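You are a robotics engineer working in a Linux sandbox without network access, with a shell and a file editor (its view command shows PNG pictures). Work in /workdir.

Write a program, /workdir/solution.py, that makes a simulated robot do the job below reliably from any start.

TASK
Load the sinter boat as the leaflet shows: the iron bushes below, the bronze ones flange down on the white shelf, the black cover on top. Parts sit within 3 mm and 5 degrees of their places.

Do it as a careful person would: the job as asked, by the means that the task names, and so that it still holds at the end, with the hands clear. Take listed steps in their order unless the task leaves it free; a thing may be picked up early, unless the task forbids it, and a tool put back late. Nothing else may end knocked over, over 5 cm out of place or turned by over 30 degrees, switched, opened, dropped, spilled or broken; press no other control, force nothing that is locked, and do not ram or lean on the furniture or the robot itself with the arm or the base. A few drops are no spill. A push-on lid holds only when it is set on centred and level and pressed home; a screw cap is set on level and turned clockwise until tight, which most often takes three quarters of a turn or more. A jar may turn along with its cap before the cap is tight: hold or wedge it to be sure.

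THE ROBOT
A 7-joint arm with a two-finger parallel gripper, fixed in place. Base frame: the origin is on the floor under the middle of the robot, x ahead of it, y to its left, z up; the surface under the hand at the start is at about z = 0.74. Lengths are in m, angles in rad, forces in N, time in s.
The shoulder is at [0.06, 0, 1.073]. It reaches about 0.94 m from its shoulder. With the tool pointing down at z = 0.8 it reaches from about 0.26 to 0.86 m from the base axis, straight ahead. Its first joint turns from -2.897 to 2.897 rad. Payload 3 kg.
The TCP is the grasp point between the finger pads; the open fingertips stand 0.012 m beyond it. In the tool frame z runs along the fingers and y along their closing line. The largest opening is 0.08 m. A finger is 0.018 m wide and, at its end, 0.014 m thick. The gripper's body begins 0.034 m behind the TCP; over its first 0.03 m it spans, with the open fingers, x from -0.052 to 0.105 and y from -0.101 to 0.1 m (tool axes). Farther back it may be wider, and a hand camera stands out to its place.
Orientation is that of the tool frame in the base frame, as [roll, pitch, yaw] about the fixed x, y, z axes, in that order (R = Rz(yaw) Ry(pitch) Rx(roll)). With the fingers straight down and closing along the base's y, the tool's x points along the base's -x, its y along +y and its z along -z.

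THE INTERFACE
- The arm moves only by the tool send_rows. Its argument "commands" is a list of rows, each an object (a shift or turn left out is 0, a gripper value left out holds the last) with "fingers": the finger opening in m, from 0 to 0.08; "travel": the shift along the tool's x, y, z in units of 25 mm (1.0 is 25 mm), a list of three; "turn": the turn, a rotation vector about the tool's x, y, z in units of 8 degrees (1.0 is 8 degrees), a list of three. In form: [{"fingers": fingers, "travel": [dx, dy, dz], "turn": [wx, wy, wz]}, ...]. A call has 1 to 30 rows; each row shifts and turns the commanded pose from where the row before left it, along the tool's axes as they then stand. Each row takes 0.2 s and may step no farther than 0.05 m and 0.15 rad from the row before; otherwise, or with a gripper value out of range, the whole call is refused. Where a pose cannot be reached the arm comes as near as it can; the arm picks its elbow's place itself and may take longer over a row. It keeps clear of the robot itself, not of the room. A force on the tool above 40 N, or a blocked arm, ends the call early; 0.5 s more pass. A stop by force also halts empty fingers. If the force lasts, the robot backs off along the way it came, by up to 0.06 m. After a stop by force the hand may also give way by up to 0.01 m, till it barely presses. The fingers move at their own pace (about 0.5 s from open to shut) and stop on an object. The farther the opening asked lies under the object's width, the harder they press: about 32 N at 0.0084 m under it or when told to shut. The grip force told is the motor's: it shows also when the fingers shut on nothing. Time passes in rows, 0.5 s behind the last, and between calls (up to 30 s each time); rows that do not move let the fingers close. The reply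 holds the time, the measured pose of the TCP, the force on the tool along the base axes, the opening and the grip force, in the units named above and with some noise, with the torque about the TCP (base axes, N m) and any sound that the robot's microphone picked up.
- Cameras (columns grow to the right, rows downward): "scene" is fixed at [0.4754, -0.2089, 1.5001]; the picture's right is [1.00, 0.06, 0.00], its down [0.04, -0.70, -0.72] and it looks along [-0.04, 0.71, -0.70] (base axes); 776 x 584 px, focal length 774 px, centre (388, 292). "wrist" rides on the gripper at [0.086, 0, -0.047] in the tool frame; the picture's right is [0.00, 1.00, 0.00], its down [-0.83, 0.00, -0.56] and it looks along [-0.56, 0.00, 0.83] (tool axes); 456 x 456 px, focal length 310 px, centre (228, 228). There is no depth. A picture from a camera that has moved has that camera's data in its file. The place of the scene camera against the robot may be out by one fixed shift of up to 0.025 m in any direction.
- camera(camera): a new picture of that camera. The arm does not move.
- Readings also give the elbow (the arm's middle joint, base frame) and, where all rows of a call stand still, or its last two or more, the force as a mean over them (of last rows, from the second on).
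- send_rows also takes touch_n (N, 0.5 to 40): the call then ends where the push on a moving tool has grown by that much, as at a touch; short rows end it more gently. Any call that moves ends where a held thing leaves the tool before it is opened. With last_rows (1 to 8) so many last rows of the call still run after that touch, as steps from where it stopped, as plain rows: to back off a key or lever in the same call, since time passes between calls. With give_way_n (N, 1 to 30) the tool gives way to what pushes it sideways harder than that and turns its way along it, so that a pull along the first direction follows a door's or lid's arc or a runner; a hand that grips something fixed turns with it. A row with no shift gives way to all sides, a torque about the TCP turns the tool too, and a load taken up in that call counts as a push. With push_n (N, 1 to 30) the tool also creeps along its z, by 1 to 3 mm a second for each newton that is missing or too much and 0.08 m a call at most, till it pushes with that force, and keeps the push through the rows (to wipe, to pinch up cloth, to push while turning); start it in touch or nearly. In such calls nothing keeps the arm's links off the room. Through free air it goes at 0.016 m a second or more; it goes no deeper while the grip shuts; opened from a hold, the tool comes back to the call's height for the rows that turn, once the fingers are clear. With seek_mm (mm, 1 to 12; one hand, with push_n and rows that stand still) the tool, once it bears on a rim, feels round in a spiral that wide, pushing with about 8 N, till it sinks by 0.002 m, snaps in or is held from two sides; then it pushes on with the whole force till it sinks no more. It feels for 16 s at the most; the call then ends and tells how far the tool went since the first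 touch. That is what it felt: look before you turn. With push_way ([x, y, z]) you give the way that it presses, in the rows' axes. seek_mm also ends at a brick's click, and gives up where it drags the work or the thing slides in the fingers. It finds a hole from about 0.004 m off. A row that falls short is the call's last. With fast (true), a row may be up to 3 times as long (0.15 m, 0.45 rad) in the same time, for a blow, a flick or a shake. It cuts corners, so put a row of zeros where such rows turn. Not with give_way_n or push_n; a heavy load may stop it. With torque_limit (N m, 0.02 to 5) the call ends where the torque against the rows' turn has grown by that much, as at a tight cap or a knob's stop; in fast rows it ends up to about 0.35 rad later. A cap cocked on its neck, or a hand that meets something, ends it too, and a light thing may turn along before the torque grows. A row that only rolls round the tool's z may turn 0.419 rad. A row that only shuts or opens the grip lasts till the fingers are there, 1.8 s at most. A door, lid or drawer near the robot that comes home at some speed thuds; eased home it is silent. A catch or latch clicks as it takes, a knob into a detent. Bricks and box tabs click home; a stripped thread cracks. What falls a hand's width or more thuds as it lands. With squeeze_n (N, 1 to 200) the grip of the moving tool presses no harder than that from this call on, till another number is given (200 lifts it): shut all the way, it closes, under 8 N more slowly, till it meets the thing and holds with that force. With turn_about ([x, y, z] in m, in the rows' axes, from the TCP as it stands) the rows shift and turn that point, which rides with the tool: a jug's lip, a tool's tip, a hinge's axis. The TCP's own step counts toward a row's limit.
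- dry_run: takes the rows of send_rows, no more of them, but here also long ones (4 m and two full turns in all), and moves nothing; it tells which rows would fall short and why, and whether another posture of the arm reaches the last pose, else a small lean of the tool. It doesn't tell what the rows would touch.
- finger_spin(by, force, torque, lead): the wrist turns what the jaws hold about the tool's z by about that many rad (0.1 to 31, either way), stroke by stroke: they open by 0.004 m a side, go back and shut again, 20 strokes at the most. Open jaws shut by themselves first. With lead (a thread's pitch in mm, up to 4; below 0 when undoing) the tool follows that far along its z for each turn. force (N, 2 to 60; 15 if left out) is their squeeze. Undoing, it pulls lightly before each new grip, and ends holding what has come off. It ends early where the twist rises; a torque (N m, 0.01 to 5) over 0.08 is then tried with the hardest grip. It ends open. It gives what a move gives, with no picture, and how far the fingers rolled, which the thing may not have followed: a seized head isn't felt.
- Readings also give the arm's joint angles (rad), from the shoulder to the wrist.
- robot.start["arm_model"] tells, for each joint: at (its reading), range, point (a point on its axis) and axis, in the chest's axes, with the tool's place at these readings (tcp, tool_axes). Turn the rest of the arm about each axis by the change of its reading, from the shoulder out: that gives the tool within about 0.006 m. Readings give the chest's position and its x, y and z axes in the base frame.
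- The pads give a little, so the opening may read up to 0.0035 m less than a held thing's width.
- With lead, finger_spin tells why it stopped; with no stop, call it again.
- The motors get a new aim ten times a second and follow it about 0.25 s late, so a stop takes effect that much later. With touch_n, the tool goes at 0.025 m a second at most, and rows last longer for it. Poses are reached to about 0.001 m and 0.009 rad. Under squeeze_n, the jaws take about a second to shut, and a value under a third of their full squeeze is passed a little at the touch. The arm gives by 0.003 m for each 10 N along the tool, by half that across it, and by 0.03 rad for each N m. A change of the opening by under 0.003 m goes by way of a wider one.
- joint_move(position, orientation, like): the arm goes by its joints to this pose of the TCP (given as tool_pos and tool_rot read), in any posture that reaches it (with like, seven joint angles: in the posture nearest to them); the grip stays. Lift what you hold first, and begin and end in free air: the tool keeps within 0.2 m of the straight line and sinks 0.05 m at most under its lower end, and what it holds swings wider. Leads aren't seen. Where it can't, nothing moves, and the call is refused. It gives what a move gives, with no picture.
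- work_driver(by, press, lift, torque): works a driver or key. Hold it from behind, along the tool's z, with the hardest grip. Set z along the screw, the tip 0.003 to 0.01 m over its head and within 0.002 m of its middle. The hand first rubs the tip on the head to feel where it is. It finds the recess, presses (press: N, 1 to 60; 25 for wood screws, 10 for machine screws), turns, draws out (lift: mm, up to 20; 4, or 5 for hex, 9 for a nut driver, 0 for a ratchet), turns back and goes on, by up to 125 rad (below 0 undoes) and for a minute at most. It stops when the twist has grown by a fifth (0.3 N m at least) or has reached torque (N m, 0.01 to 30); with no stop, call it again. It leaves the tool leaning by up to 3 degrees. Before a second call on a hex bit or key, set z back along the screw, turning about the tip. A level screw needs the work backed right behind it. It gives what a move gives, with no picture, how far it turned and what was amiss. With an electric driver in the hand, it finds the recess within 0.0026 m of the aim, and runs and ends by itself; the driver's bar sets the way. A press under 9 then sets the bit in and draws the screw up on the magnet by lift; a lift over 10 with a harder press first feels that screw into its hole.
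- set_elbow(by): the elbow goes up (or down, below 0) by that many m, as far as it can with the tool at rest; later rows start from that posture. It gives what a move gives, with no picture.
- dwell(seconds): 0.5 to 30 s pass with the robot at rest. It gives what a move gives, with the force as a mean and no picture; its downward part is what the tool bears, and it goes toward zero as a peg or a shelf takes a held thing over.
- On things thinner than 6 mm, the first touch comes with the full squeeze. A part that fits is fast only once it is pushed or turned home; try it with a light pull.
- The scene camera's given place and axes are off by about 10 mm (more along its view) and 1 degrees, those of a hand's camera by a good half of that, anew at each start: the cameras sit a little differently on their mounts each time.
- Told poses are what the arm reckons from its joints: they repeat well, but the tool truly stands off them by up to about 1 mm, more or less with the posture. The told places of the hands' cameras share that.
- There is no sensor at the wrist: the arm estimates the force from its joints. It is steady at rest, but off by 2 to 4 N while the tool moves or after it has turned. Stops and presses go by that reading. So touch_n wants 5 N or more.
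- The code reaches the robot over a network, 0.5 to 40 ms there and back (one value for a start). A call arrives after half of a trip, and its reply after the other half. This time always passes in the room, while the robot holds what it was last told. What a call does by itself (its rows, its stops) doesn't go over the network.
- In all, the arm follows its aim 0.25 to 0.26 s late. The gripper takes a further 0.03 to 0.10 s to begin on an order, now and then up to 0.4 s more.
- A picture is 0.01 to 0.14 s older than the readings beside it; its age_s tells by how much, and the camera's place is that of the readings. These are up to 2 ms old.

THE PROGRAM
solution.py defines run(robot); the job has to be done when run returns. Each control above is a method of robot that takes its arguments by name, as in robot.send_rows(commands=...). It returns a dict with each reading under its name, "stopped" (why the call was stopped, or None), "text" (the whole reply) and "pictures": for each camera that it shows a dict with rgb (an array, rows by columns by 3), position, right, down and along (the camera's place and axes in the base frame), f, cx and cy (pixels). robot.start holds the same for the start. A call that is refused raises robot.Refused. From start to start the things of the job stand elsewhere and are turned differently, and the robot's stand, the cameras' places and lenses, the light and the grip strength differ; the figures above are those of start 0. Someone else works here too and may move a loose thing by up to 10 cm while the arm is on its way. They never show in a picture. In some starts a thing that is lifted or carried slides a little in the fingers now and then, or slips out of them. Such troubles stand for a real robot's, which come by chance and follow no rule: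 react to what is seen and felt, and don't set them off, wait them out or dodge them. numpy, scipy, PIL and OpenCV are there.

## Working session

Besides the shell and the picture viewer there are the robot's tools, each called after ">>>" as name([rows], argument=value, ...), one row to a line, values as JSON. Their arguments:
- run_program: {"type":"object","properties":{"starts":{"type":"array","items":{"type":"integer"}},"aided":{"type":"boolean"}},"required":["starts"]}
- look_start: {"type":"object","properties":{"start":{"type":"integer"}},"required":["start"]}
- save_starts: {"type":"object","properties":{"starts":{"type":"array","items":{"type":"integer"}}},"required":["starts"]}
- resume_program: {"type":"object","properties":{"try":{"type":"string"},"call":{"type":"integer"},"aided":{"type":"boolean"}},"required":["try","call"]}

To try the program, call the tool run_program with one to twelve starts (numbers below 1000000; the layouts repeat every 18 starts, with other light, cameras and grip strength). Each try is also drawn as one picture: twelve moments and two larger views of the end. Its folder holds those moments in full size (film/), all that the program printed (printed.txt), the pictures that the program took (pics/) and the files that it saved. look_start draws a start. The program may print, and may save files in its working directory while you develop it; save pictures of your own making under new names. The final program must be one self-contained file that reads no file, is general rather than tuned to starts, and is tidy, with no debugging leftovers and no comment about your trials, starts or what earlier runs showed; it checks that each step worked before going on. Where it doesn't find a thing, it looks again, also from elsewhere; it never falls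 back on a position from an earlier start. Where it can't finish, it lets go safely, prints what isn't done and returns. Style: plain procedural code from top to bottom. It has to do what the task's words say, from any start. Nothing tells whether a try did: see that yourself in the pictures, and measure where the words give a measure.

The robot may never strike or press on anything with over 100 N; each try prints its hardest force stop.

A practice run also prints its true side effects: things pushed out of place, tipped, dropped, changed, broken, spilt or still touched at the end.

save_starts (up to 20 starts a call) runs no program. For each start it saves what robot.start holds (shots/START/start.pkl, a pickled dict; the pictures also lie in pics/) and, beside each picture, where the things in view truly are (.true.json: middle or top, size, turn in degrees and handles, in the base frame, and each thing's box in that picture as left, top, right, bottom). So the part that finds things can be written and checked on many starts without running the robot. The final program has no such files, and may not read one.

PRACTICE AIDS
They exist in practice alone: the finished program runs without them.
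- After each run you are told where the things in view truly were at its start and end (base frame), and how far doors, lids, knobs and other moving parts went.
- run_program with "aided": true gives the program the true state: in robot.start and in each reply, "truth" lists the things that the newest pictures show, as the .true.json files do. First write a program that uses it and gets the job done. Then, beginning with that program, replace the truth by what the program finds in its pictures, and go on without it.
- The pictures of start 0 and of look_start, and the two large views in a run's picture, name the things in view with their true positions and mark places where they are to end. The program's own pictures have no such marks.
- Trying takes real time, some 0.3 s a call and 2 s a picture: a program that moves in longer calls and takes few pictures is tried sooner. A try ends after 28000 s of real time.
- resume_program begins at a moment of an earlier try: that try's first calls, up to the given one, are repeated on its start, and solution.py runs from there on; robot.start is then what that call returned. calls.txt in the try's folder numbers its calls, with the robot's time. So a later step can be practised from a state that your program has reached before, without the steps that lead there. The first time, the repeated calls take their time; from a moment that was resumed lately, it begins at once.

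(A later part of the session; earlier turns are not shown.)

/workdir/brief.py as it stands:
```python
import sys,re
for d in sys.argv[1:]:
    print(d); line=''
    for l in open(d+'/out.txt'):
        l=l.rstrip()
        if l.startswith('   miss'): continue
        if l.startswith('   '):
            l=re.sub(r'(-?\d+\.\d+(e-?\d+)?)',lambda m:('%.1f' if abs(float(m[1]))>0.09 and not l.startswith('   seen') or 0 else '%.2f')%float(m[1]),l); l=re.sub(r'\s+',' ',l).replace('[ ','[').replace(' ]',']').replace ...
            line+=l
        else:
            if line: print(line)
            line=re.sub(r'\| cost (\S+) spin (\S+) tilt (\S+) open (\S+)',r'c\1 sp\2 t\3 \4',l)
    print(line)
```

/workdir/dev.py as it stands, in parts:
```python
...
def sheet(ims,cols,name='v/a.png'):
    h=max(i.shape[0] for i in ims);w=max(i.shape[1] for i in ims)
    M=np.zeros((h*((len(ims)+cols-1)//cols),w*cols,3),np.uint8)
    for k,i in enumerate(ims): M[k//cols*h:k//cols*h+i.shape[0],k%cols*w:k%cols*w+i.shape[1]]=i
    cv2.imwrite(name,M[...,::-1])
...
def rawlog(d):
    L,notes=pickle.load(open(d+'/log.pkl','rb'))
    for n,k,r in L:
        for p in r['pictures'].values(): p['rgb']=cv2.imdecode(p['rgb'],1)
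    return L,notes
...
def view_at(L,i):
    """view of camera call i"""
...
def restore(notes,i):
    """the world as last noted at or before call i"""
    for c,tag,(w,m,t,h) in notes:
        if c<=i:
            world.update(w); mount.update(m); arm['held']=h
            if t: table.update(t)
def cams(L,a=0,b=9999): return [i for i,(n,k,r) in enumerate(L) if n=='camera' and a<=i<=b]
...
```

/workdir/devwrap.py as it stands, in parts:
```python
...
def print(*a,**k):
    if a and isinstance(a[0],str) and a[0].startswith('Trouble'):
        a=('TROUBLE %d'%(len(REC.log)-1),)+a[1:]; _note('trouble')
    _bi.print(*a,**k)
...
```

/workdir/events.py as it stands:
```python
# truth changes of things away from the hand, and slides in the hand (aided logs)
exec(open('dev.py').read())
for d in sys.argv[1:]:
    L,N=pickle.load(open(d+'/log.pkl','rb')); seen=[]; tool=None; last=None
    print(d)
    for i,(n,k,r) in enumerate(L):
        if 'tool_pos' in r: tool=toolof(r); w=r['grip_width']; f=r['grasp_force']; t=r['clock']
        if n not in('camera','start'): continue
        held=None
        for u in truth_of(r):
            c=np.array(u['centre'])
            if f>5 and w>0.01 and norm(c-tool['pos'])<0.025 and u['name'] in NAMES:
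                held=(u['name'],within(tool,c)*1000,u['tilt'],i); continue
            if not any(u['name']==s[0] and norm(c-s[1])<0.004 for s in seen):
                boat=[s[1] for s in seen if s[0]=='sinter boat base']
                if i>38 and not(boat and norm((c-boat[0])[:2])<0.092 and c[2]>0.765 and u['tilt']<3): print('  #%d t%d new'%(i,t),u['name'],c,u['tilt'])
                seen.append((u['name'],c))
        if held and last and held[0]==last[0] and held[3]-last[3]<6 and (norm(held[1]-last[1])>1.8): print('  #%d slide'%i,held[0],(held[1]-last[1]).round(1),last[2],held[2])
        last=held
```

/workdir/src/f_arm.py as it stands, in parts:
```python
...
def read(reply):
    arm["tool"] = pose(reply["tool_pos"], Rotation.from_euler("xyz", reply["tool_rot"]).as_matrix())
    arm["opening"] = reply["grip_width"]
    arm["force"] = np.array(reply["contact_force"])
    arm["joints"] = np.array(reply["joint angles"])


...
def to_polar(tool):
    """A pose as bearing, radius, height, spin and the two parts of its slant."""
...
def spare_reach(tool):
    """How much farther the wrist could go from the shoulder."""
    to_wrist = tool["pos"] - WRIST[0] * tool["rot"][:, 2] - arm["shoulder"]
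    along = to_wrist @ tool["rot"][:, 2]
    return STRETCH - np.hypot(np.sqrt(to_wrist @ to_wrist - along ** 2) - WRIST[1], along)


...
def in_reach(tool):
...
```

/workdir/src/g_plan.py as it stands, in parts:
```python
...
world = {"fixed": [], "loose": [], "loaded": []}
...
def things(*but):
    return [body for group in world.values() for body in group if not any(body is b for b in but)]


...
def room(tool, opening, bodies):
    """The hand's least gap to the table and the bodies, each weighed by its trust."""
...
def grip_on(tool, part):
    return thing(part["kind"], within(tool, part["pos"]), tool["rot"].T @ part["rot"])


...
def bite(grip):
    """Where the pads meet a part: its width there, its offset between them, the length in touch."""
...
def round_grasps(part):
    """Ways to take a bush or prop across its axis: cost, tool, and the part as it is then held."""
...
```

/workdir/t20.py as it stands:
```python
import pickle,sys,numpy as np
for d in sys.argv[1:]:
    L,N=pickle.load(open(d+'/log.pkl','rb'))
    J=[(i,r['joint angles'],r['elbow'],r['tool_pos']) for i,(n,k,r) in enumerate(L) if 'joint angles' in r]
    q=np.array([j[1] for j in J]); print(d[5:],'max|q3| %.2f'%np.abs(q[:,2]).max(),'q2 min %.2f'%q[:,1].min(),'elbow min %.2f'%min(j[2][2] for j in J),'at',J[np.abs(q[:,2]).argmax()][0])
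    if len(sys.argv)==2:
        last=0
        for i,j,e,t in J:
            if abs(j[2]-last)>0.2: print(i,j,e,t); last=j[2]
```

```bash
cd /workdir && python3 brief.py runs/016_start15 | cut -c1-170 | sed -n '9,22p'; python3 t20.py runs/016_start*; python3 events.py runs/016_start* | grep -v "tin\|nut\|pan\|lid"; cat > t16.py <<'E'
exec(open('dev.py').read())
L,N=rawlog('runs/016_start15')
v=view_at(L,40); restore(N,251)
part=[b for b in world['loose'] if b['kind']=='prop'][0]; print(part['pos'],[(b['kind'],b['pos'],b['rot'][:,0]) for b in world['fixed']])
others=things(part); n=0
for cost,tool,held in sorted(round_grasps(part),key=lambda o:o[0]):
    spare=spare_reach(tool)
    if spare<0.001: continue
    g=grip_on(tool,held); w,o,t=bite(g); opening=0.03
    if t<0.003: continue
    n+=1
    if n%12==0 and n<300: print('%.2f spare %.3f t %.3f'%(cost,spare,t),{b['kind']:round(float(room(tool,opening,[b])),4) for b in others if b['kind'] in('leaflet','cover')},in_reach(tool),to_polar(tool)[3:].round(2))
print(n)
ims=[view_at(L,i)['rgb'].astype(np.uint8) for i in cams(L,246,262)[:6]]
sheet(ims,3)
E
python3 t16.py
```

```text
#128 t292 shelf (0.490 -0.006 0.740) lean 0 s0.82 c7.4 sp1.7 t0 72/53.8 DETOUR
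#143 t328 shelf (0.428 -0.221 0.740) lean 0 s0.79 c0.5 sp3.1 t0 69/53.8 grip [0.08 0.3 -0.5] 0.1 seat [0.3 -0.4 0.8] calls 3 seen [0.29 -0.03 -0.03] 0.10 0.76
#160 t357 bronze (0.572 0.234 0.746) lean 0 s0.83 c0.1 sp1.6 t0 35/19.2 seat [0.9 0.5 -0.5] calls 3 seen [0.83 0.14 -0] 0 0.74
#175 t383 bronze (0.719 -0.031 0.740) lean 0 s0.78 c0.2 sp2.6 t0 35/19.2 seat [0.4 -0.2 -0.7] calls 3 seen [0.55 0.56 -0] 0 0.81
#190 t412 bronze (0.801 0.250 0.740) lean 0 s0.77 c0.6 sp-0.5 t0 35/18.9 #191 send_rows 30 {} 414.2 [0.8, 0.2, 0.9] [-0.4, -0.4, 1.0] 0 stopped in row 7: the held thing l
TROUBLE 191 a move stopped: stopped in row 7: the held thing left the tool; the commanded pose is now the measured one
#207 t449 bronze (0.815 0.285 0.740) lean 0 s0.77 c0.8 sp2.4 t7 35/19.2 #208 send_rows 27 {} 451.6 [0.8, 0.3, 0.9] [-0.1, 0, 1.7] 0 stopped in row 7: the held thing left 
TROUBLE 208 a move stopped: stopped in row 7: the held thing left the tool; the commanded pose is now the measured one
#224 t486 bronze (0.814 0.291 0.740) lean 0 s0.77 c0.8 sp2.4 t7 35/18.9 seat [0.2 0 0.01] calls 3 seen [0.30 0.13 -0] 0 0.72
#239 t512 prop (0.521 -0.415 0.740) lean 0 s0.82 c0.0 sp1.6 t0 37/21.1 seat [0.3 0.3 0.2] calls 3 seen [0.34 0.01 -0] 0 0.79
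TROUBLE 251 there is no way to take the prop
TROUBLE 264 there is no way to take the prop
TROUBLE 277 there is no way to take the prop
TROUBLE 290 there is no way to take the prop
016_start10 max|q3| 0.48 q2 min -0.34 elbow min 1.09 at 11
016_start15 max|q3| 1.94 q2 min -0.42 elbow min 1.08 at 376
016_start16 max|q3| 0.41 q2 min -0.38 elbow min 1.06 at 11
016_start17 max|q3| 0.87 q2 min -0.28 elbow min 1.07 at 168
016_start4 max|q3| 1.07 q2 min -0.57 elbow min 1.15 at 11
016_start5 max|q3| 0.51 q2 min -0.64 elbow min 1.07 at 215
016_start9 max|q3| 0.96 q2 min -0.49 elbow min 1.08 at 11
runs/016_start10
runs/016_start15
  #134 t309 new ceramic shelf [ 0.428 -0.221  0.75 ] 0
  #195 t419 new flanged bronze bush [0.815 0.284 0.751] 0
  #212 t456 new flanged bronze bush [0.814 0.29  0.751] 0
runs/016_start16
  #196 t357 new oil can [ 0.898 -0.85   0.993] 0
  #227 t440 new graphite cover [ 0.574 -0.332  0.744] 0
runs/016_start17
  #48 t123 new long iron bush [0.657 0.395 0.754] 0
runs/016_start4
  #72 t155 new long iron bush [0.677 0.293 0.76 ] 0
runs/016_start5
runs/016_start9
  #55 t136 new long iron bush [0.719 0.277 0.76 ] 0
  #249 t476 new plate rest [ 0.742 -0.257  0.747] 0
[ 0.9081 -0.2858  0.7397] [('boat', array([ 0.6004, -0.0341,  0.744 ]), array([ 0.0011, -1.    ,  0.    ])), ('fixture', array([ 0.6004, -0.0341,  0.74  ]), array([ 0.0011, -1.    ,  0.    ])), ('leaflet', array([ 0.8055, -0.0083,  0.7426]), array([ 0.026 , -0.9997, -0.0004]))]
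2.19 spare 0.002 t 0.015 {'leaflet': -0.0099, 'cover': 0.059} False [ 3.4   0.23 -0.82]
2.34 spare 0.004 t 0.019 {'leaflet': -0.0098, 'cover': 0.0545} False [ 3.4   0.24 -0.82]
2.38 spare 0.005 t 0.009 {'leaflet': -0.011, 'cover': 0.0666} False [ 3.4   0.2  -0.69]
2.53 spare 0.007 t 0.003 {'leaflet': -0.0098, 'cover': 0.0704} False [ 3.4   0.2  -0.69]
2.58 spare 0.009 t 0.013 {'leaflet': -0.0116, 'cover': 0.0518} True [ 3.13  0.02 -0.85]
2.75 spare 0.005 t 0.009 {'leaflet': -0.0491, 'cover': -0.0491} True [-0.54 -0.41 -0.73]
2.90 spare 0.006 t 0.003 {'leaflet': -0.0052, 'cover': 0.057} False [ 3.67  0.44 -0.74]
3.44 spare 0.007 t 0.010 {'leaflet': -0.0114, 'cover': 0.062} True [ 3.13  0.02 -0.71]
3.76 spare 0.008 t 0.007 {'leaflet': -0.0108, 'cover': 0.0614} True [ 3.13  0.02 -0.71]
3.91 spare 0.008 t 0.005 {'leaflet': -0.0097, 'cover': 0.0218} True [-0.27 -0.16 -0.69]
3.97 spare 0.012 t 0.007 {'leaflet': -0.0109, 'cover': 0.0538} True [ 3.4   0.24 -0.82]
4.14 spare 0.012 t 0.005 {'leaflet': -0.0115, 'cover': 0.0492} True [ 3.13  0.02 -0.85]
154
```

View /workdir/v/a.png

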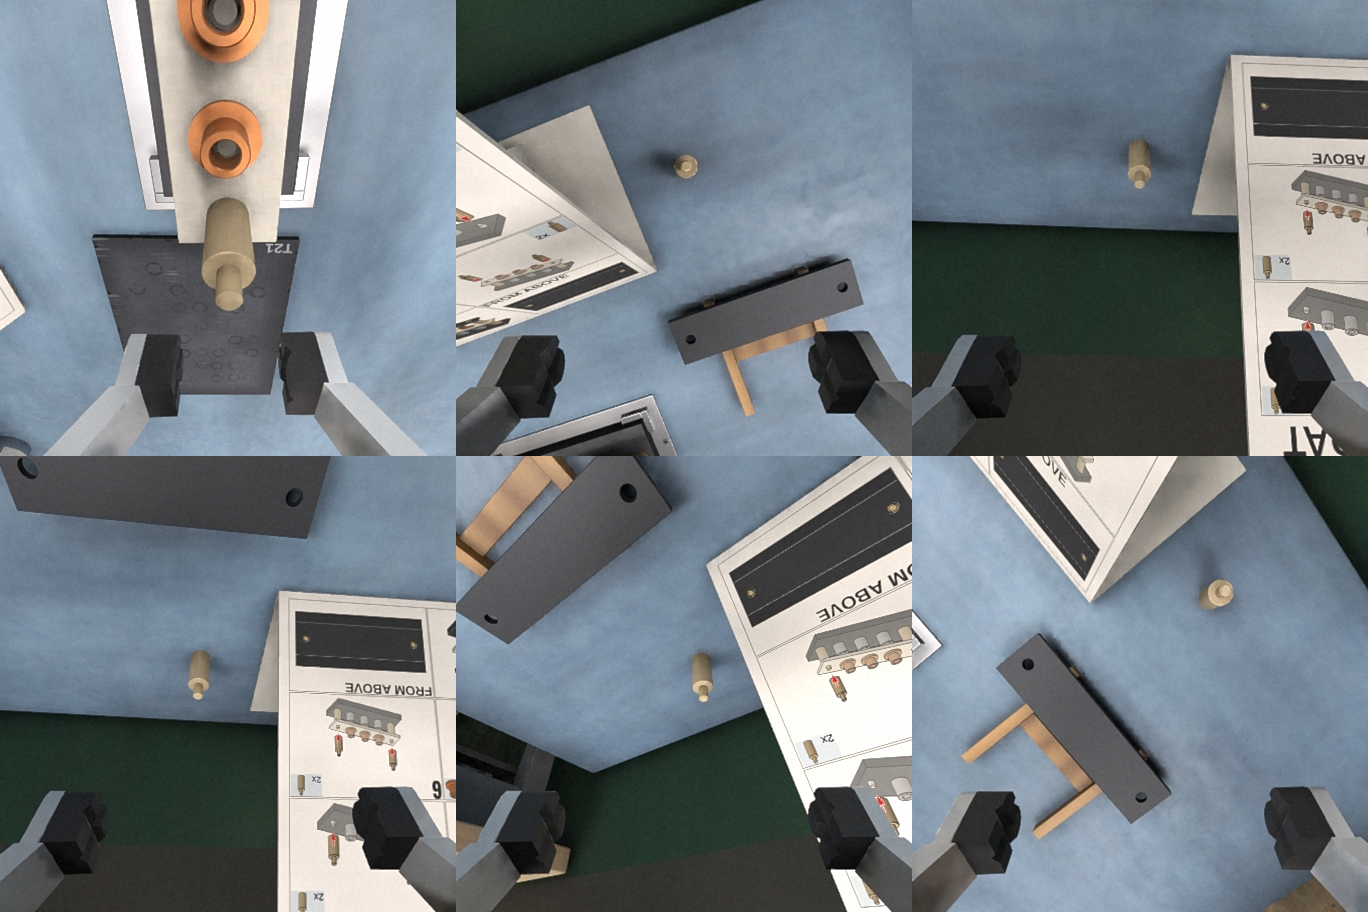

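```bash
cd /workdir && wc -l src/*.py && cat build.sh && cat src/a_head.py src/b_shapes.py src/c_geom.py
```

```text
   13 src/a_head.py
   49 src/b_shapes.py
  162 src/c_geom.py
  235 src/d_fit.py
  280 src/e_find.py
  188 src/f_arm.py
  260 src/g_plan.py
  201 src/h_look.py
  314 src/i_job.py
 1702 total
#!/bin/bash
# usage: build.sh final | dev | probe file
cd /workdir
case $1 in
 final) cat src/[a-z]_*.py > solution.py;;
 dev) cat src/[a-z]_*.py devwrap.py > solution.py;;
 probe) cat src/[a-z]_*.py $2 devwrap.py > solution.py;;
esac
python3 -m py_compile solution.py
"""Load the sinter boat: iron bushes, props, shelf, bronze bushes, props, cover.

Every thing is a dict with its kind, the middle of its foot (pos) and its axes (rot).
Things are found by colour in the hand camera's pictures and measured by fitting the
edges of their known shapes. Grasps are chosen with a model of the hand and the arm.
"""
import functools

import cv2
import numpy as np
from scipy.optimize import least_squares
from scipy.spatial.transform import Rotation

# ---------------------------------------------------------------- shapes (m)

TABLE = 0.74
UP = np.array([0.0, 0.0, 1.0])
PITCH = 0.046
END = 0.088
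BASE_TOP = 0.016
PLATE = 0.008
SHOULDER = 0.044
SHELF_TOP = BASE_TOP + SHOULDER + PLATE

# rods: x, y, bottom, top, radius;  blocks: x, y, bottom, top, half length, half width;
# rings (mouths of holes): x, y, z, radius, and the way they face along z.
# Rods and blocks end where their chamfers begin, for that is where their edges show.
SHAPES = {
    "iron": {
        "rods": [(0, 0, 0.0008, 0.0272, 0.012)],
        "rings": [(0, 0, 0.0272, 0.006, 1), (0, 0, 0.0008, 0.006, -1)]},
    "bronze": {
        "rods": [(0, 0, 0, 0.004, 0.016), (0, 0, 0.004, 0.0212, 0.010)],
        "rings": [(0, 0, 0.0212, 0.006, 1), (0, 0, 0.0008, 0.006, -1)]},
    "prop": {
        "rods": [(0, 0, 0, 0.0435, 0.011), (0, 0, 0.0435, 0.059, 0.005)],
        "rings": [(0, 0, 0, 0.006, -1)]},
    "shelf": {
        "blocks": [(0, 0, 0, PLATE, 0.105, 0.027)],
        "rods": [(x, 0, PLATE, 0.0185, 0.0053) for x in (-PITCH, 0, PITCH)],
        "rings": [(x, 0, PLATE, 0.0057, 1) for x in (-END, END)]},
    "cover": {
        "blocks": [(0, 0, 0, PLATE, 0.105, 0.027)],
        "rings": [(x, 0, PLATE, 0.0057, 1) for x in (-END, END)]},
    "boat": {
        "blocks": [(0, 0, 0, 0.0154, 0.105, 0.045)],
        "rods": [(x, 0, 0.0154, 0.0301, 0.0054) for x in (-PITCH, 0, PITCH)]
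        + [(x, 0, 0.0154, 0.0242, 0.005) for x in (-END, END)]},
    "fixture": {"blocks": [(0, 0, 0, 0.004, 0.125, 0.065)]
                + [(x, y, 0.004, 0.012, 0.019, 0.014) for x in (-0.095, 0.095) for y in (-0.04, 0.04)]},
    "tray": {"blocks": [(0, 0, 0, 0.006, 0.085, 0.1225)]},
    "rest": {"blocks": [(x, 0, 0, 0.014, 0.006, 0.075) for x in (-0.055, 0.055)]
             + [(0, 0, 0, 0.005, 0.049, 0.01)]},
    "leaflet": {"blocks": [(0, 0.15, -0.06, 0, 0.21, 0.15)]},
}
LEAFLET_SLOPE = np.radians(62)
ROUND = ("iron", "bronze", "prop")
FLAT = ("shelf", "cover")
COUNT = {"shelf": 1, "cover": 1, "tray": 1, "rest": 1, "prop": 4, "bronze": 3, "iron": 3}
# height of each part's middle over its foot
MIDDLE = {"iron": 0.014, "bronze": 0.009, "prop": 0.025, "shelf": 0.004, "cover": 0.004}

# ---------------------------------------------------------------- geometry


def turn(vector):
    """Rotation matrix of a rotation vector."""
    return cv2.Rodrigues(np.array(vector, float))[0]


def about_z(angle):
    return turn([0, 0, angle])


def turn_between(a, b):
    """Rotation vector, in base axes, that takes orientation a to orientation b."""
    return Rotation.from_matrix(b @ a.T).as_rotvec()


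def norm(v):
    v = np.asarray(v)
    return np.sqrt(np.einsum("...i,...i", v, v))


def unit(v):
    return v / np.maximum(norm(v), 1e-12)[..., None]


def wrap(angle):
    return (angle + np.pi) % (2 * np.pi) - np.pi


def heading(v):
    return np.arctan2(v[1], v[0])


def axes_along(z):
    """Axes whose z lies along the given direction."""
    z = unit(np.array(z, float))
    x = unit(np.cross([0, 1, 0] if abs(z[1]) < 0.9 else [1, 0, 0], z))
    return np.column_stack([x, np.cross(z, x), z])


def thing(kind, pos, rot=None):
    return {"kind": kind, "pos": np.array(pos, float),
            "rot": np.eye(3) if rot is None else np.array(rot, float)}


def pose(pos, rot):
    return {"pos": np.array(pos, float), "rot": np.array(rot, float)}


def shifted(body, by):
    return dict(body, pos=body["pos"] + by)


def at(body, local):
    """Points given in a body's axes, in the base frame."""
    return body["pos"] + np.asarray(local, float) @ body["rot"].T


def within(body, points):
    """Points given in the base frame, in a body's axes."""
    return (np.asarray(points, float) - body["pos"]) @ body["rot"]


def lean(body):
    return np.arccos(np.clip(body["rot"][2, 2], -1, 1))


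def middle(body):
    return at(body, [0, 0, MIDDLE[body["kind"]]])


def solids(kind, which):
    return SHAPES[kind].get(which, [])


def crosses_box(start, way, low, high):
    """Which of the segments from start to start + way pass through the box."""
    way = np.where(np.abs(way) < 1e-9, 1e-9, way)
    a, b = (low - start) / way, (high - start) / way
    return np.maximum(np.minimum(a, b).max(-1), 0) < np.minimum(np.maximum(a, b).min(-1), 1)


def hidden_by(body, points, eye, skin):
    """Which points the body, shrunk by skin, hides from the eye."""
    start = within(body, points)
    way = within(body, eye) - start
    hidden = np.zeros(len(points), bool)
    for x, y, z0, z1, hx, hy in solids(body["kind"], "blocks"):
        hidden |= crosses_box(start, way, np.array([x - hx, y - hy, z0]) + skin,
                              np.array([x + hx, y + hy, z1]) - skin)
    rise = np.where(np.abs(way[:, 2]) < 1e-9, 1e-9, way[:, 2])
    for x, y, z0, z1, radius in solids(body["kind"], "rods"):
        a, b = (z0 + skin - start[:, 2]) / rise, (z1 - skin - start[:, 2]) / rise
        first, last = np.maximum(np.minimum(a, b), 0), np.minimum(np.maximum(a, b), 1)
        flat, along = start[:, :2] - [x, y], way[:, :2]
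        nearest = -(flat * along).sum(1) / np.maximum((along * along).sum(1), 1e-12)
        nearest = np.minimum(np.maximum(nearest, first), last)
        hidden |= (first < last) & (norm(flat + nearest[:, None] * along) < radius - skin)
    return hidden


def outside(excess):
    """Signed distance to a box, from how far a point lies beyond each pair of its faces."""
    return norm(np.maximum(excess, 0)) + np.minimum(excess.max(-1), 0)


def gap(body, points, pegs=True):
    """Signed distance of each point to the body, with or without its pegs."""
    local = within(body, points)
    gaps = [outside(np.abs(local - [x, y, (z0 + z1) / 2]) - [hx, hy, (z1 - z0) / 2])
            for x, y, z0, z1, hx, hy in solids(body["kind"], "blocks")]
    gaps += [outside(np.stack([norm(local[..., :2] - [x, y]) - radius,
                               np.abs(local[..., 2] - (z0 + z1) / 2) - (z1 - z0) / 2], -1))
             for x, y, z0, z1, radius in solids(body["kind"], "rods") if pegs or radius > 0.006]
    return np.min(gaps, 0)


@functools.lru_cache(maxsize=None)
def rims(kind):
    """Points along a shape's edges and round its rods, in its own axes."""
    points, t = [], np.arange(16) * np.pi / 8
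    for x, y, z0, z1, radius in solids(kind, "rods"):
        for z in np.linspace(z0, z1, int((z1 - z0) / 0.009) + 2):
            points.append(np.column_stack([x + radius * np.cos(t), y + radius * np.sin(t), z + 0 * t]))
    for x, y, z0, z1, hx, hy in solids(kind, "blocks"):
        corners = [(x - hx, y - hy), (x + hx, y - hy), (x + hx, y + hy), (x - hx, y + hy)]
        for a, b in zip(corners, corners[1:] + corners[:1]):
            for z in (z0, z1) if kind in FLAT else (z1,):
                points.append(np.linspace(a + (z,), b + (z,), int(norm(np.subtract(a, b)) / 0.006) + 2))
    return np.concatenate(points)


def floor_under(point, others):
    """The height of the flat top, of the table or a thing, that lies under a point."""
    tops = [TABLE]
    for body in others:
        x, y, _ = within(body, point)
        tops += [at(body, [x, y, z1])[2] for bx, by, _, z1, hx, hy in solids(body["kind"], "blocks")
                 if abs(x - bx) < hx and abs(y - by) < hy and lean(body) < 0.1]
    return max(top for top in tops if top < point[2] or top == TABLE)


@functools.lru_cache(maxsize=64)
def hand_boxes(opening):
    """The hand as boxes (low corner, high corner) in tool axes; the fingers come first."""
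    h = opening / 2
    boxes = []
    for inner, outer, half, z0, z1 in ((h, h + 0.015, 0.0095, -0.009, 0.012),
                                       (h + 0.006, h + 0.021, 0.011, -0.018, -0.009),
                                       (h + 0.010, h + 0.027, 0.012, -0.034, -0.018)):
        boxes.append([(-half, inner, z0), (half, outer, z1)])
        boxes.append([(-half, -outer, z0), (half, -inner, z1)])
    boxes += [[(-0.021, -0.102, -0.060), (0.021, 0.102, -0.034)],
              [(-0.031, -0.104, -0.110), (0.031, 0.104, -0.060)],
              [(-0.053, -0.019, -0.086), (-0.028, 0.019, -0.044)],
              [(0.074, -0.016, -0.088), (0.112, 0.016, -0.050)],
              [(0.028, -0.008, -0.102), (0.080, 0.008, -0.070)],
              [(-0.046, -0.090, -0.160), (0.046, 0.090, -0.110)],
              [(-0.070, -0.070, -0.300), (0.070, 0.070, -0.160)]]
    return np.array(boxes)
```

```bash
cd /workdir && cat src/f_arm.py src/g_plan.py
```

```text
# ---------------------------------------------------------------- the arm

DOWN = np.diag([-1.0, 1.0, -1.0])
SPIN_RANGE = (-1.9, 3.5)
WRIST = (0.2067, 0.088)  # the wrist's middle lies so far behind the TCP, and so far off the tool's axis
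STRETCH = 0.719  # and at most so far from the shoulder
arm = {}


class Trouble(Exception):
    """A step did not go as planned."""


class Hopeless(Exception):
    """The job cannot be finished."""


def read(reply):
    arm["tool"] = pose(reply["tool_pos"], Rotation.from_euler("xyz", reply["tool_rot"]).as_matrix())
    arm["opening"] = reply["grip_width"]
    arm["force"] = np.array(reply["contact_force"])
    arm["joints"] = np.array(reply["joint angles"])


def connect(robot):
    model, chest = robot.start["arm_model"], robot.start["chest position"]
    arm.clear()
    arm.update(robot=robot, held=None, rest=np.array(model["at"]), limits=np.array(model["range"]),
               points=np.array(model["point"]) + chest, axes=unit(np.array(model["axis"])))
    read(robot.start)
    arm["home"] = arm["aim"] = arm["tool"]
    arm["shoulder"] = arm["points"][1]
    lens = make_view(robot.start["pictures"]["wrist"])
    arm["lens"] = pose(within(arm["tool"], lens["given_pos"]), arm["tool"]["rot"].T @ lens["given_rot"])


def forward(joints):
    """The tool's pose at these joint angles, and its rates of change with them."""
    rot, shift, points, axes = np.eye(3), np.zeros(3), [], []
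    for point, axis, angle in zip(arm["points"], arm["axes"], joints - arm["rest"]):
        points.append(rot @ point + shift)
        axes.append(rot @ axis)
        rot = rot @ turn(axis * angle)
        shift = points[-1] - rot @ point
    tool = pose(rot @ arm["home"]["pos"] + shift, rot @ arm["home"]["rot"])
    return tool, np.hstack([np.cross(axes, tool["pos"] - points), axes]).T


def to_polar(tool):
    """A pose as bearing, radius, height, spin and the two parts of its slant."""
    out = tool["pos"] - arm["shoulder"]
    bearing = heading(out)
    rot = about_z(-bearing) @ tool["rot"] @ DOWN.T
    axis = np.cross(UP, rot[:, 2])
    slant = unit(axis) * np.arctan2(norm(axis), rot[2, 2])
    half = np.mean(SPIN_RANGE)
    spin = half + wrap(heading((turn(-slant) @ rot)[:, 0]) - half)
    return np.array([bearing, norm(out[:2]), tool["pos"][2], spin, slant[0], slant[1]])


def from_polar(bearing, radius, height, spin=0.0, slant_side=0.0, slant_in=0.0):
    pos = arm["shoulder"] * [1, 1, 0] + about_z(bearing) @ [radius, 0, height]
    return pose(pos, about_z(bearing) @ turn([slant_side, slant_in, 0]) @ about_z(spin) @ DOWN)


def spare_reach(tool):
    """How much farther the wrist could go from the shoulder."""
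    to_wrist = tool["pos"] - WRIST[0] * tool["rot"][:, 2] - arm["shoulder"]
    along = to_wrist @ tool["rot"][:, 2]
    return STRETCH - np.hypot(np.sqrt(to_wrist @ to_wrist - along ** 2) - WRIST[1], along)


def plain_posture(tool):
    """Rough joint angles for a pose, with the elbow up."""
    bearing, radius, _, spin, _, _ = to_polar(tool)
    return np.array([bearing, 2.2 * radius - 0.9, 0, 3.2 - 2.4 * radius, 0, 1.4, -spin])


def in_reach(tool):
    _, radius, _, spin, _, _ = to_polar(tool)
    if not SPIN_RANGE[0] < spin < SPIN_RANGE[1] or radius < 0.24 or spare_reach(tool) < 0:
        return False
    low, high = arm["limits"].T + [[0.04], [-0.04]]
    joints = plain_posture(tool)
    scale = np.array([1, 1, 1, 0.25, 0.25, 0.25])
    free = np.array([1, 1, 0.5, 1, 1, 1, 1])
    for _ in range(40):
        now, rates = forward(joints)
        miss = np.r_[tool["pos"] - now["pos"], turn_between(now["rot"], tool["rot"])] * scale
        if norm(miss) < 0.0005:
            return True
        rates = rates * scale[:, None] * free
        step = free * (rates.T @ np.linalg.solve(rates @ rates.T + (1e-5 + 0.02 * norm(miss)) * np.eye(6), miss))
        joints = np.clip(joints + step / max(1, 2 * np.abs(step).max()), low, high)
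    return False


def between(a, b, step=0.04, angle=0.13):
    """Poses from a to b: a straight line for short ways, an arc round the robot for long ones."""
    way, twist = b["pos"] - a["pos"], turn_between(a["rot"], b["rot"])
    if norm(way[:2]) < 0.12 and norm(twist) < 0.25:
        n = int(max(norm(way) / step, norm(twist) / angle)) + 1
        return [pose(a["pos"] + way * k / n, turn(twist * k / n) @ a["rot"]) for k in range(1, n + 1)]
    p, q = to_polar(a), to_polar(b)
    change = np.abs(q - p)
    length = norm(change[:3] * [max(p[1], q[1]), 1, 1])
    n = int(max(length / step, (change[0] + change[3] + norm(change[4:])) / angle)) + 1
    return [from_polar(*(p + (q - p) * k / n)) for k in range(1, n + 1)]


def rows_through(poses, last):
    rows = []
    for nxt in poses:
        rows.append({"travel": (within(last, nxt["pos"]) / 0.025).tolist(),
                     "turn": (turn_between(last["rot"], nxt["rot"]) @ last["rot"] / np.radians(8)).tolist()})
        last = nxt
    return rows


def send(poses, fingers=None, from_row=0, **options):
    """Moves the tool through the poses; tells why it stopped early, or None."""
    for first in range(0, len(poses), 30):
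        part = poses[first:first + 30]
        rows = rows_through(part, arm["aim"])
        if fingers is not None and 0 <= from_row - first < 30:
            rows[from_row - first]["fingers"] = float(fingers)
        try:
            reply = arm["robot"].send_rows(commands=rows, **options)
        except arm["robot"].Refused as refusal:
            raise Trouble("a move was refused: %s" % refusal)
        read(reply)
        miss = arm["tool"]["pos"] - part[-1]["pos"]
        twist = turn_between(part[-1]["rot"], arm["tool"]["rot"])
        if reply["stopped"] or norm(miss) > 0.012:
            arm["aim"] = arm["tool"]
            return reply["stopped"] or "fell short"
        arm["aim"] = pose(part[-1]["pos"] + 0.25 * miss, turn(0.25 * twist) @ part[-1]["rot"])
    return None


def move(poses, fingers=None, from_row=0):
    why = send(poses + poses[-1:], fingers, from_row)
    if why:
        raise Trouble("a move stopped: %s" % why)


def straight(goal, step=0.03):
    move(between(arm["aim"], goal, step))


def rise(by):
    """Lifts the tool by that much, or as far as the arm can."""
    top = shifted(arm["tool"], by * UP)
    send(between(arm["aim"], top, 0.03) + [top])


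def feel(goal, force=7.0):
    """Moves the tool slowly in a line until it is there or touches; tells how far it fell short."""
    send(between(arm["aim"], goal, 0.004), touch_n=force)
    return norm(goal["pos"] - arm["tool"]["pos"])


def set_fingers(opening):
    send([arm["aim"]] * 2, opening)


def untwist():
    """Lifts the hand high over the table and brings the arm back to its plain posture there."""
    rise(0.1)
    bearing, _, _, spin, _, _ = to_polar(arm["tool"])
    high = from_polar(bearing, 0.5, 1.12, spin)
    send(between(arm["aim"], high))
    try:
        read(arm["robot"].joint_move(position=high["pos"].tolist(), like=plain_posture(high).tolist(),
                                     orientation=Rotation.from_matrix(high["rot"]).as_euler("xyz").tolist()))
    except arm["robot"].Refused as refusal:
        print("The arm keeps its posture:", refusal)
    arm["aim"] = arm["tool"]


def snap():
    """A picture of the hand camera."""
    picture = arm["robot"].camera(camera="wrist")["pictures"]["wrist"]
    view = make_view(picture, arm["opening"])
    rot = view["given_rot"] @ arm["lens"]["rot"].T
    view["tool"] = pose(view["given_pos"] - rot @ arm["lens"]["pos"], rot)
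    return view

# ---------------------------------------------------------------- planning

world = {"fixed": [], "loose": [], "loaded": []}
SIGNS = np.array([(x, y, z) for x in (-1, 1) for y in (-1, 1) for z in (-1, 1)])
# A gap to a flat support may be smaller than others; the leaflet is given a wide berth.
TRUST = {"table": 4, "tray": 4, "fixture": 2, "boat": 2, "rest": 2, "leaflet": 0.4}
GRIP_HEIGHTS = {"iron": (0.020, 0.024), "bronze": (0.0185, 0.021), "prop": (0.033, 0.039)}
EASY_SPIN = np.pi / 2


def things(*but):
    return [body for group in world.values() for body in group if not any(body is b for b in but)]


@functools.lru_cache(maxsize=64)
def hand_shape(opening):
    """Middles, half sizes and corners of the hand's boxes, with a margin round its body."""
    boxes = hand_boxes(opening)
    middles, halves = boxes.mean(1), (boxes[:, 1] - boxes[:, 0]) / 2
    halves[6:] += 0.002
    return middles, halves, (middles[:, None] + halves[:, None] * SIGNS).reshape(-1, 3)


def room(tool, opening, bodies):
    """The hand's least gap to the table and the bodies, each weighed by its trust."""
    middles, halves, corners = hand_shape(opening)
    corners = at(tool, corners)
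    lowest = corners[:, 2].min()
    least = TRUST["table"] * (lowest - TABLE)
    for body in bodies:
        points = at(body, rims(body["kind"]))
        if least > 0 and points[:, 2].max() > lowest - 0.04 and norm(body["pos"] - tool["pos"]) < 0.55:
            apart = outside(np.abs(within(tool, points)[:, None] - middles) - halves).min()
            least = min(least, TRUST.get(body["kind"], 1) * min(apart, gap(body, corners).min()))
    return least


def room_for(load, bodies):
    """The least gap between a thing and the table or the bodies."""
    points = at(load, rims(load["kind"]))
    gaps = [min(gap(body, points).min(), gap(load, at(body, rims(body["kind"]))).min())
            for body in bodies if norm(body["pos"] - load["pos"]) < 0.5]
    return min(gaps + [points[:, 2].min() - TABLE])


def crowding(space):
    return max(0.0, 1 - space / 0.008) ** 2 * 1.5


def carried(tool, grip):
    """Where a thing is, given its pose in the tool's axes."""
    return thing(grip["kind"], at(tool, grip["pos"]), tool["rot"] @ grip["rot"])


def grip_on(tool, part):
    return thing(part["kind"], within(tool, part["pos"]), tool["rot"].T @ part["rot"])


def tool_for(grip, place):
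    rot = place["rot"] @ grip["rot"].T
    return pose(place["pos"] - rot @ grip["pos"], rot)


def bite(grip):
    """Where the pads meet a part: its width there, its offset between them, the length in touch."""
    if grip["kind"] in ROUND:
        marks = [(0, 0, z, radius) for _, _, z0, z1, radius in solids(grip["kind"], "rods")
                 for z in np.arange(z0, z1, 0.001)]
    else:
        marks = [(x, y, z, 0) for x in np.arange(-0.104, 0.105, 0.004)
                 for y in (-0.027, 0.027) for z in np.arange(0, 0.009, 0.002)]
    marks = np.array(marks)
    x, y, z = at(grip, marks[:, :3]).T
    on_pads = (np.abs(x) < 0.008) & (z > -0.009) & (z < 0.011)
    if not on_pads.any():
        return 0.0, 0.0, 0.0
    sides = np.array([y + marks[:, 3], marks[:, 3] - y])[:, on_pads]
    left, right = sides.max(1)
    touching = (sides > sides.max(1, keepdims=True) - 0.0012).sum(1).min()
    return left + right, (left - right) / 2, 0.001 * touching * (left + right > 0.015)


def round_grasps(part):
    """Ways to take a bush or prop across its axis: cost, tool, and the part as it is then held."""
    ends = [part] + ([upended(part)] if part["kind"] == "iron" and lean(part) > 1 else [])
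    for body in ends:
        axis = body["rot"][:, 2]
        across = np.cross(UP, axis if lean(body) > 0.1 else body["pos"] - arm["shoulder"])
        across = unit(across - axis * (across @ axis))
        for angle in np.radians(np.arange(0, 360, 15)):
            y = turn(axis * angle) @ across
            held = thing(body["kind"], body["pos"], np.column_stack([np.cross(y, axis), y, axis]))
            for tilt in np.radians(np.arange(-136, 137, 8)):
                rot = held["rot"] @ DOWN @ turn([0, tilt, 0])
                if rot[2, 2] > -0.6 or abs(rot[2, 1]) > 0.45:
                    continue
                for k, height in enumerate(GRIP_HEIGHTS[body["kind"]]):
                    for short, lower in ((0, 0), (0.005, 0), (0.009, 0), (0.012, 0), (0.013, 0.005), (0.015, 0.006)):
                        cost = 2 * abs(tilt) + 1 + rot[2, 2] + abs(rot[2, 1]) + 0.15 * k + 60 * short + 200 * lower
                        yield cost, pose(at(held, [0, 0, height - lower]) - short * rot[:, 2], rot), held


def plate_grasps(part):
    """Ways to take a plate across its width."""
    for half_turn in (0, np.pi):
        held = dict(part, rot=part["rot"] @ about_z(half_turn))
        for tilt in np.radians([0, -8, 8, -16, 16, 24, 32, 40]):
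            for skew in np.radians([0, -5, 5, -9, 9, -12, 12]):
                rot = held["rot"] @ turn([skew, 0, 0]) @ DOWN @ turn([0, tilt, 0])
                for x in (0, -0.012, 0.012, -0.032, 0.032, -0.078, 0.078):
                    for y in (0, -0.005, 0.005):
                        for z in (0.006, 0.009):
                            cost = 2 * abs(tilt) + 4 * abs(skew) + 40 * abs(x) + 30 * abs(y) + 40 * z
                            yield cost, pose(at(held, [x, y, z]), rot), held


def plan_place(grip, place, opening):
    """The cost and the tool's pose for setting the held part at its place; None if there is no way."""
    options = []
    for angle in np.radians(np.arange(0, 360, 15 if grip["kind"] in ROUND else 180)):
        tool = tool_for(grip, dict(place, rot=about_z(angle) @ place["rot"]))
        options.append((0.5 * abs(np.sin(angle)) + 0.05 * abs(to_polar(tool)[3] - EASY_SPIN), tool))
    best = None
    for cost, tool in sorted(options, key=lambda option: option[0]):
        if best and cost >= best[0]:
            break
        space = room(tool, opening, things())
        if space > 0.003 and (not best or cost + crowding(space) < best[0]) and in_reach(tool):
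            best = (cost + crowding(space), tool)
    return best


def way_out(tool, opening, held, others):
    """The shift, mostly none, after which hand and part can rise past the loaded plates; or None."""
    roofs = [body for body in world["loaded"] if body["kind"] in FLAT and gap(body, middle(held)) < 0.15
             and body["pos"][2] > middle(held)[2]]
    rises = np.outer(np.arange(0.008, 0.13, 0.006), UP) if roofs else []
    if any(room(shifted(tool, rise), opening, roofs) < 0.003 for rise in rises):
        return None
    for aside in [np.zeros(3)] + [about_z(k * np.pi / 4) @ [length, 0, 0.002]
                                  for length in (0.015, 0.03, 0.05) for k in range(8)]:
        moved = shifted(held, aside)
        if (all(room_for(shifted(moved, rise), roofs) > 0.004 for rise in rises)
                and (not aside.any() or min(room_for(moved, others), room(shifted(tool, aside), opening, others)) > 0)):
            return aside
    return None


def squared(grip):
    """The grip once the pads have turned the part parallel to themselves."""
    x, y = grip["rot"][:, 0], np.array([0.0, 1.0, 0.0])
    return dict(grip, rot=np.column_stack([x, y, np.cross(x, y)]))


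def plan_grasp(part, place):
    """The best way to take the part, and whether it can go straight to the place; or None."""
    others, best, placings = things(part), None, {}
    options = round_grasps(part) if part["kind"] in ROUND else plate_grasps(part)
    for cost, tool, held in sorted(options, key=lambda option: option[0]):
        if best and cost >= best["cost"]:
            break
        spare = spare_reach(tool)
        if spare < 0.001:
            continue
        width, offset, _ = bite(grip_on(tool, held))
        for slack in (0.015, 0.008):
            opening = round(min(0.08, width + 2 * abs(offset) + slack), 3)
            lift = max(0, TABLE + 0.0013 - at(tool, hand_shape(opening)[2])[:, 2].min())
            trial = shifted(tool, lift * UP)
            grip = grip_on(trial, held)
            width, offset, touching = bite(grip)
            total = (cost + 40 * (0.015 - slack) + 60 * max(0, 0.012 - touching) + 30 * max(0, 0.02 - spare)
                     + 200 * max(0, 0.004 - spare) + 0.05 * abs(to_polar(trial)[3] - EASY_SPIN))
            if touching < 0.003 or lift > 0.014 or best and total >= best["cost"]:
                continue
            space = room(trial, opening, others)
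            if space < 0.002 or room(trial, opening, [held]) < 0.002:
                continue
            grip["pos"][1] -= offset
            firm = abs(grip["rot"][1, 2]) < 0.05 and touching > 0.0035 and abs(middle(grip)[0]) < 0.04
            key = tuple(np.round(np.r_[grip["pos"] * 500, grip["rot"][2] * 30, firm]))
            if key not in placings:
                placings[key] = firm and place and plan_place(grip, place, round(width + 0.008, 3))
            tilt = np.arctan2(grip["rot"][0, 2], -grip["rot"][2, 2])
            detour = 3 + 5 * max(0, tilt - 0.85, -0.6 - tilt)
            total += crowding(space) + (placings[key][0] if placings[key] else detour)
            if (not best or total < best["cost"]) and in_reach(trial):
                aside = way_out(trial, opening, held, others)
                if aside is not None:
                    best = {"cost": total, "tool": trial, "opening": opening, "width": width,
                            "grip": squared(grip), "direct": bool(placings[key]), "aside": aside}
    return best


def plan_set_down(grip, opening):
    """The tool's pose for standing the held part on a free spot of the table, as upright as can be."""
    rows, columns = np.nonzero(table["free"][::6, ::6] > 0.045)
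    spots = table["corner"] + 6 * CELL * np.column_stack([columns, rows, 0 * rows])
    radius = norm((spots - arm["shoulder"])[:, :2])
    spots = spots[(radius > 0.42) & (radius < 0.72)]
    space = np.min([gap(body, spots + 0.01 * UP) for body in things()], 0)
    space = np.minimum(space, sample(table["free"], (spots - table["corner"])[:, :2] / CELL))
    spots = spots[np.argsort(0.1 * norm(spots - arm["tool"]["pos"]) - np.minimum(space, 0.11))][:150:3]
    tilts = sorted(np.radians(np.arange(-48, 53, 2)),
                   key=lambda tilt: lean({"rot": DOWN @ turn([0, tilt, 0]) @ grip["rot"]}))
    for tilt in tilts:
        for spot in spots:
            for spin in (0, EASY_SPIN, np.pi, -EASY_SPIN):
                rot = about_z(heading(spot - arm["shoulder"]) + spin) @ DOWN @ turn([0, tilt, 0])
                tool = pose(spot - rot @ grip["pos"], rot)
                foot = at(carried(tool, grip), rims(grip["kind"]))
                tips = at(tool, hand_shape(opening)[2][:48])
                tool = shifted(tool, (TABLE - min(foot[:, 2].min(), tips[:, 2].min() - 0.001)) * UP)
                if (to_polar(tool)[1] > 0.4 and sample(table["free"], (foot - table["corner"])[:, :2] / CELL).min() > 0.025
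                        and room(tool, opening, things()) > 0.0035
                        and room_for(shifted(carried(tool, grip), 0.02 * UP), things()) > 0.015 and in_reach(tool)):
                    return tool
    raise Trouble("no free spot on the table")


def viewpoint(point, distance, spin, unlike=()):
    """A free pose, near the given spin, from which the camera sees the point otherwise than those views."""
    bearing, options = heading(point - arm["shoulder"]), []
    for turned in spin + np.pi / 8 * np.arange(-12, 13):
        for tilt in (0.2, 0.0, 0.45, -0.25):
            for farther in (1, 1.25, 1.6):
                rot = about_z(bearing + turned) @ DOWN @ turn([0, tilt, 0])
                ray = rot @ arm["lens"]["rot"] @ unit(np.array([0, -0.2, 1]))
                alike = sum(ray @ unit(point - camera(view)["pos"]) > 0.93 for view in unlike)
                cost = 0.3 * abs(turned - spin) + 0.8 * abs(tilt - 0.2) + farther + 2 * alike
                options.append((cost, pose(point - farther * distance * ray - rot @ arm["lens"]["pos"], rot)))
    for _, tool in sorted(options, key=lambda option: option[0]):
        if spare_reach(tool) > 0.01 and room(tool, 0.08, things()) > 0.015 and in_reach(tool):
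            return tool
    raise Trouble("no place to look from")


def go(goal, fingers=None):
    """Takes the tool up, across and down to the goal, no higher than it needs to pass clear."""
    if abs(arm["joints"][2]) > (1.9 if arm["held"] else 1.3):
        untwist()
    start, opening = arm["aim"], round(max(arm["opening"], fingers or 0), 3)

    def clear(tool):
        return (room(tool, opening, things()) > 0.012
                and (not arm["held"] or room_for(carried(tool, arm["held"]), things()) > 0.012))

    for rise in (0, 0.02, 0.04, 0.06, 0.09, 0.13, 0.18, 0.25):
        for radius in (1.0, 0.6, 0.45):
            height = max(start["pos"][2], goal["pos"][2]) + rise
            ends = [shifted(tool, (height - tool["pos"][2]) * UP) for tool in (start, goal)]
            inner = [from_polar(p[0], min(p[1], radius), *p[2:]) for p in map(to_polar, ends)]
            across = [ends[0]]
            for stop in inner + ends[1:]:
                across += between(across[-1], stop)
            if all(map(clear, across)) and all(map(in_reach, across[::2])):
                up = between(start, ends[0], 0.03)
                move(up + across + between(ends[1], goal, 0.03), fingers, len(up))
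                return
    raise Trouble("no clear way for the hand")
```

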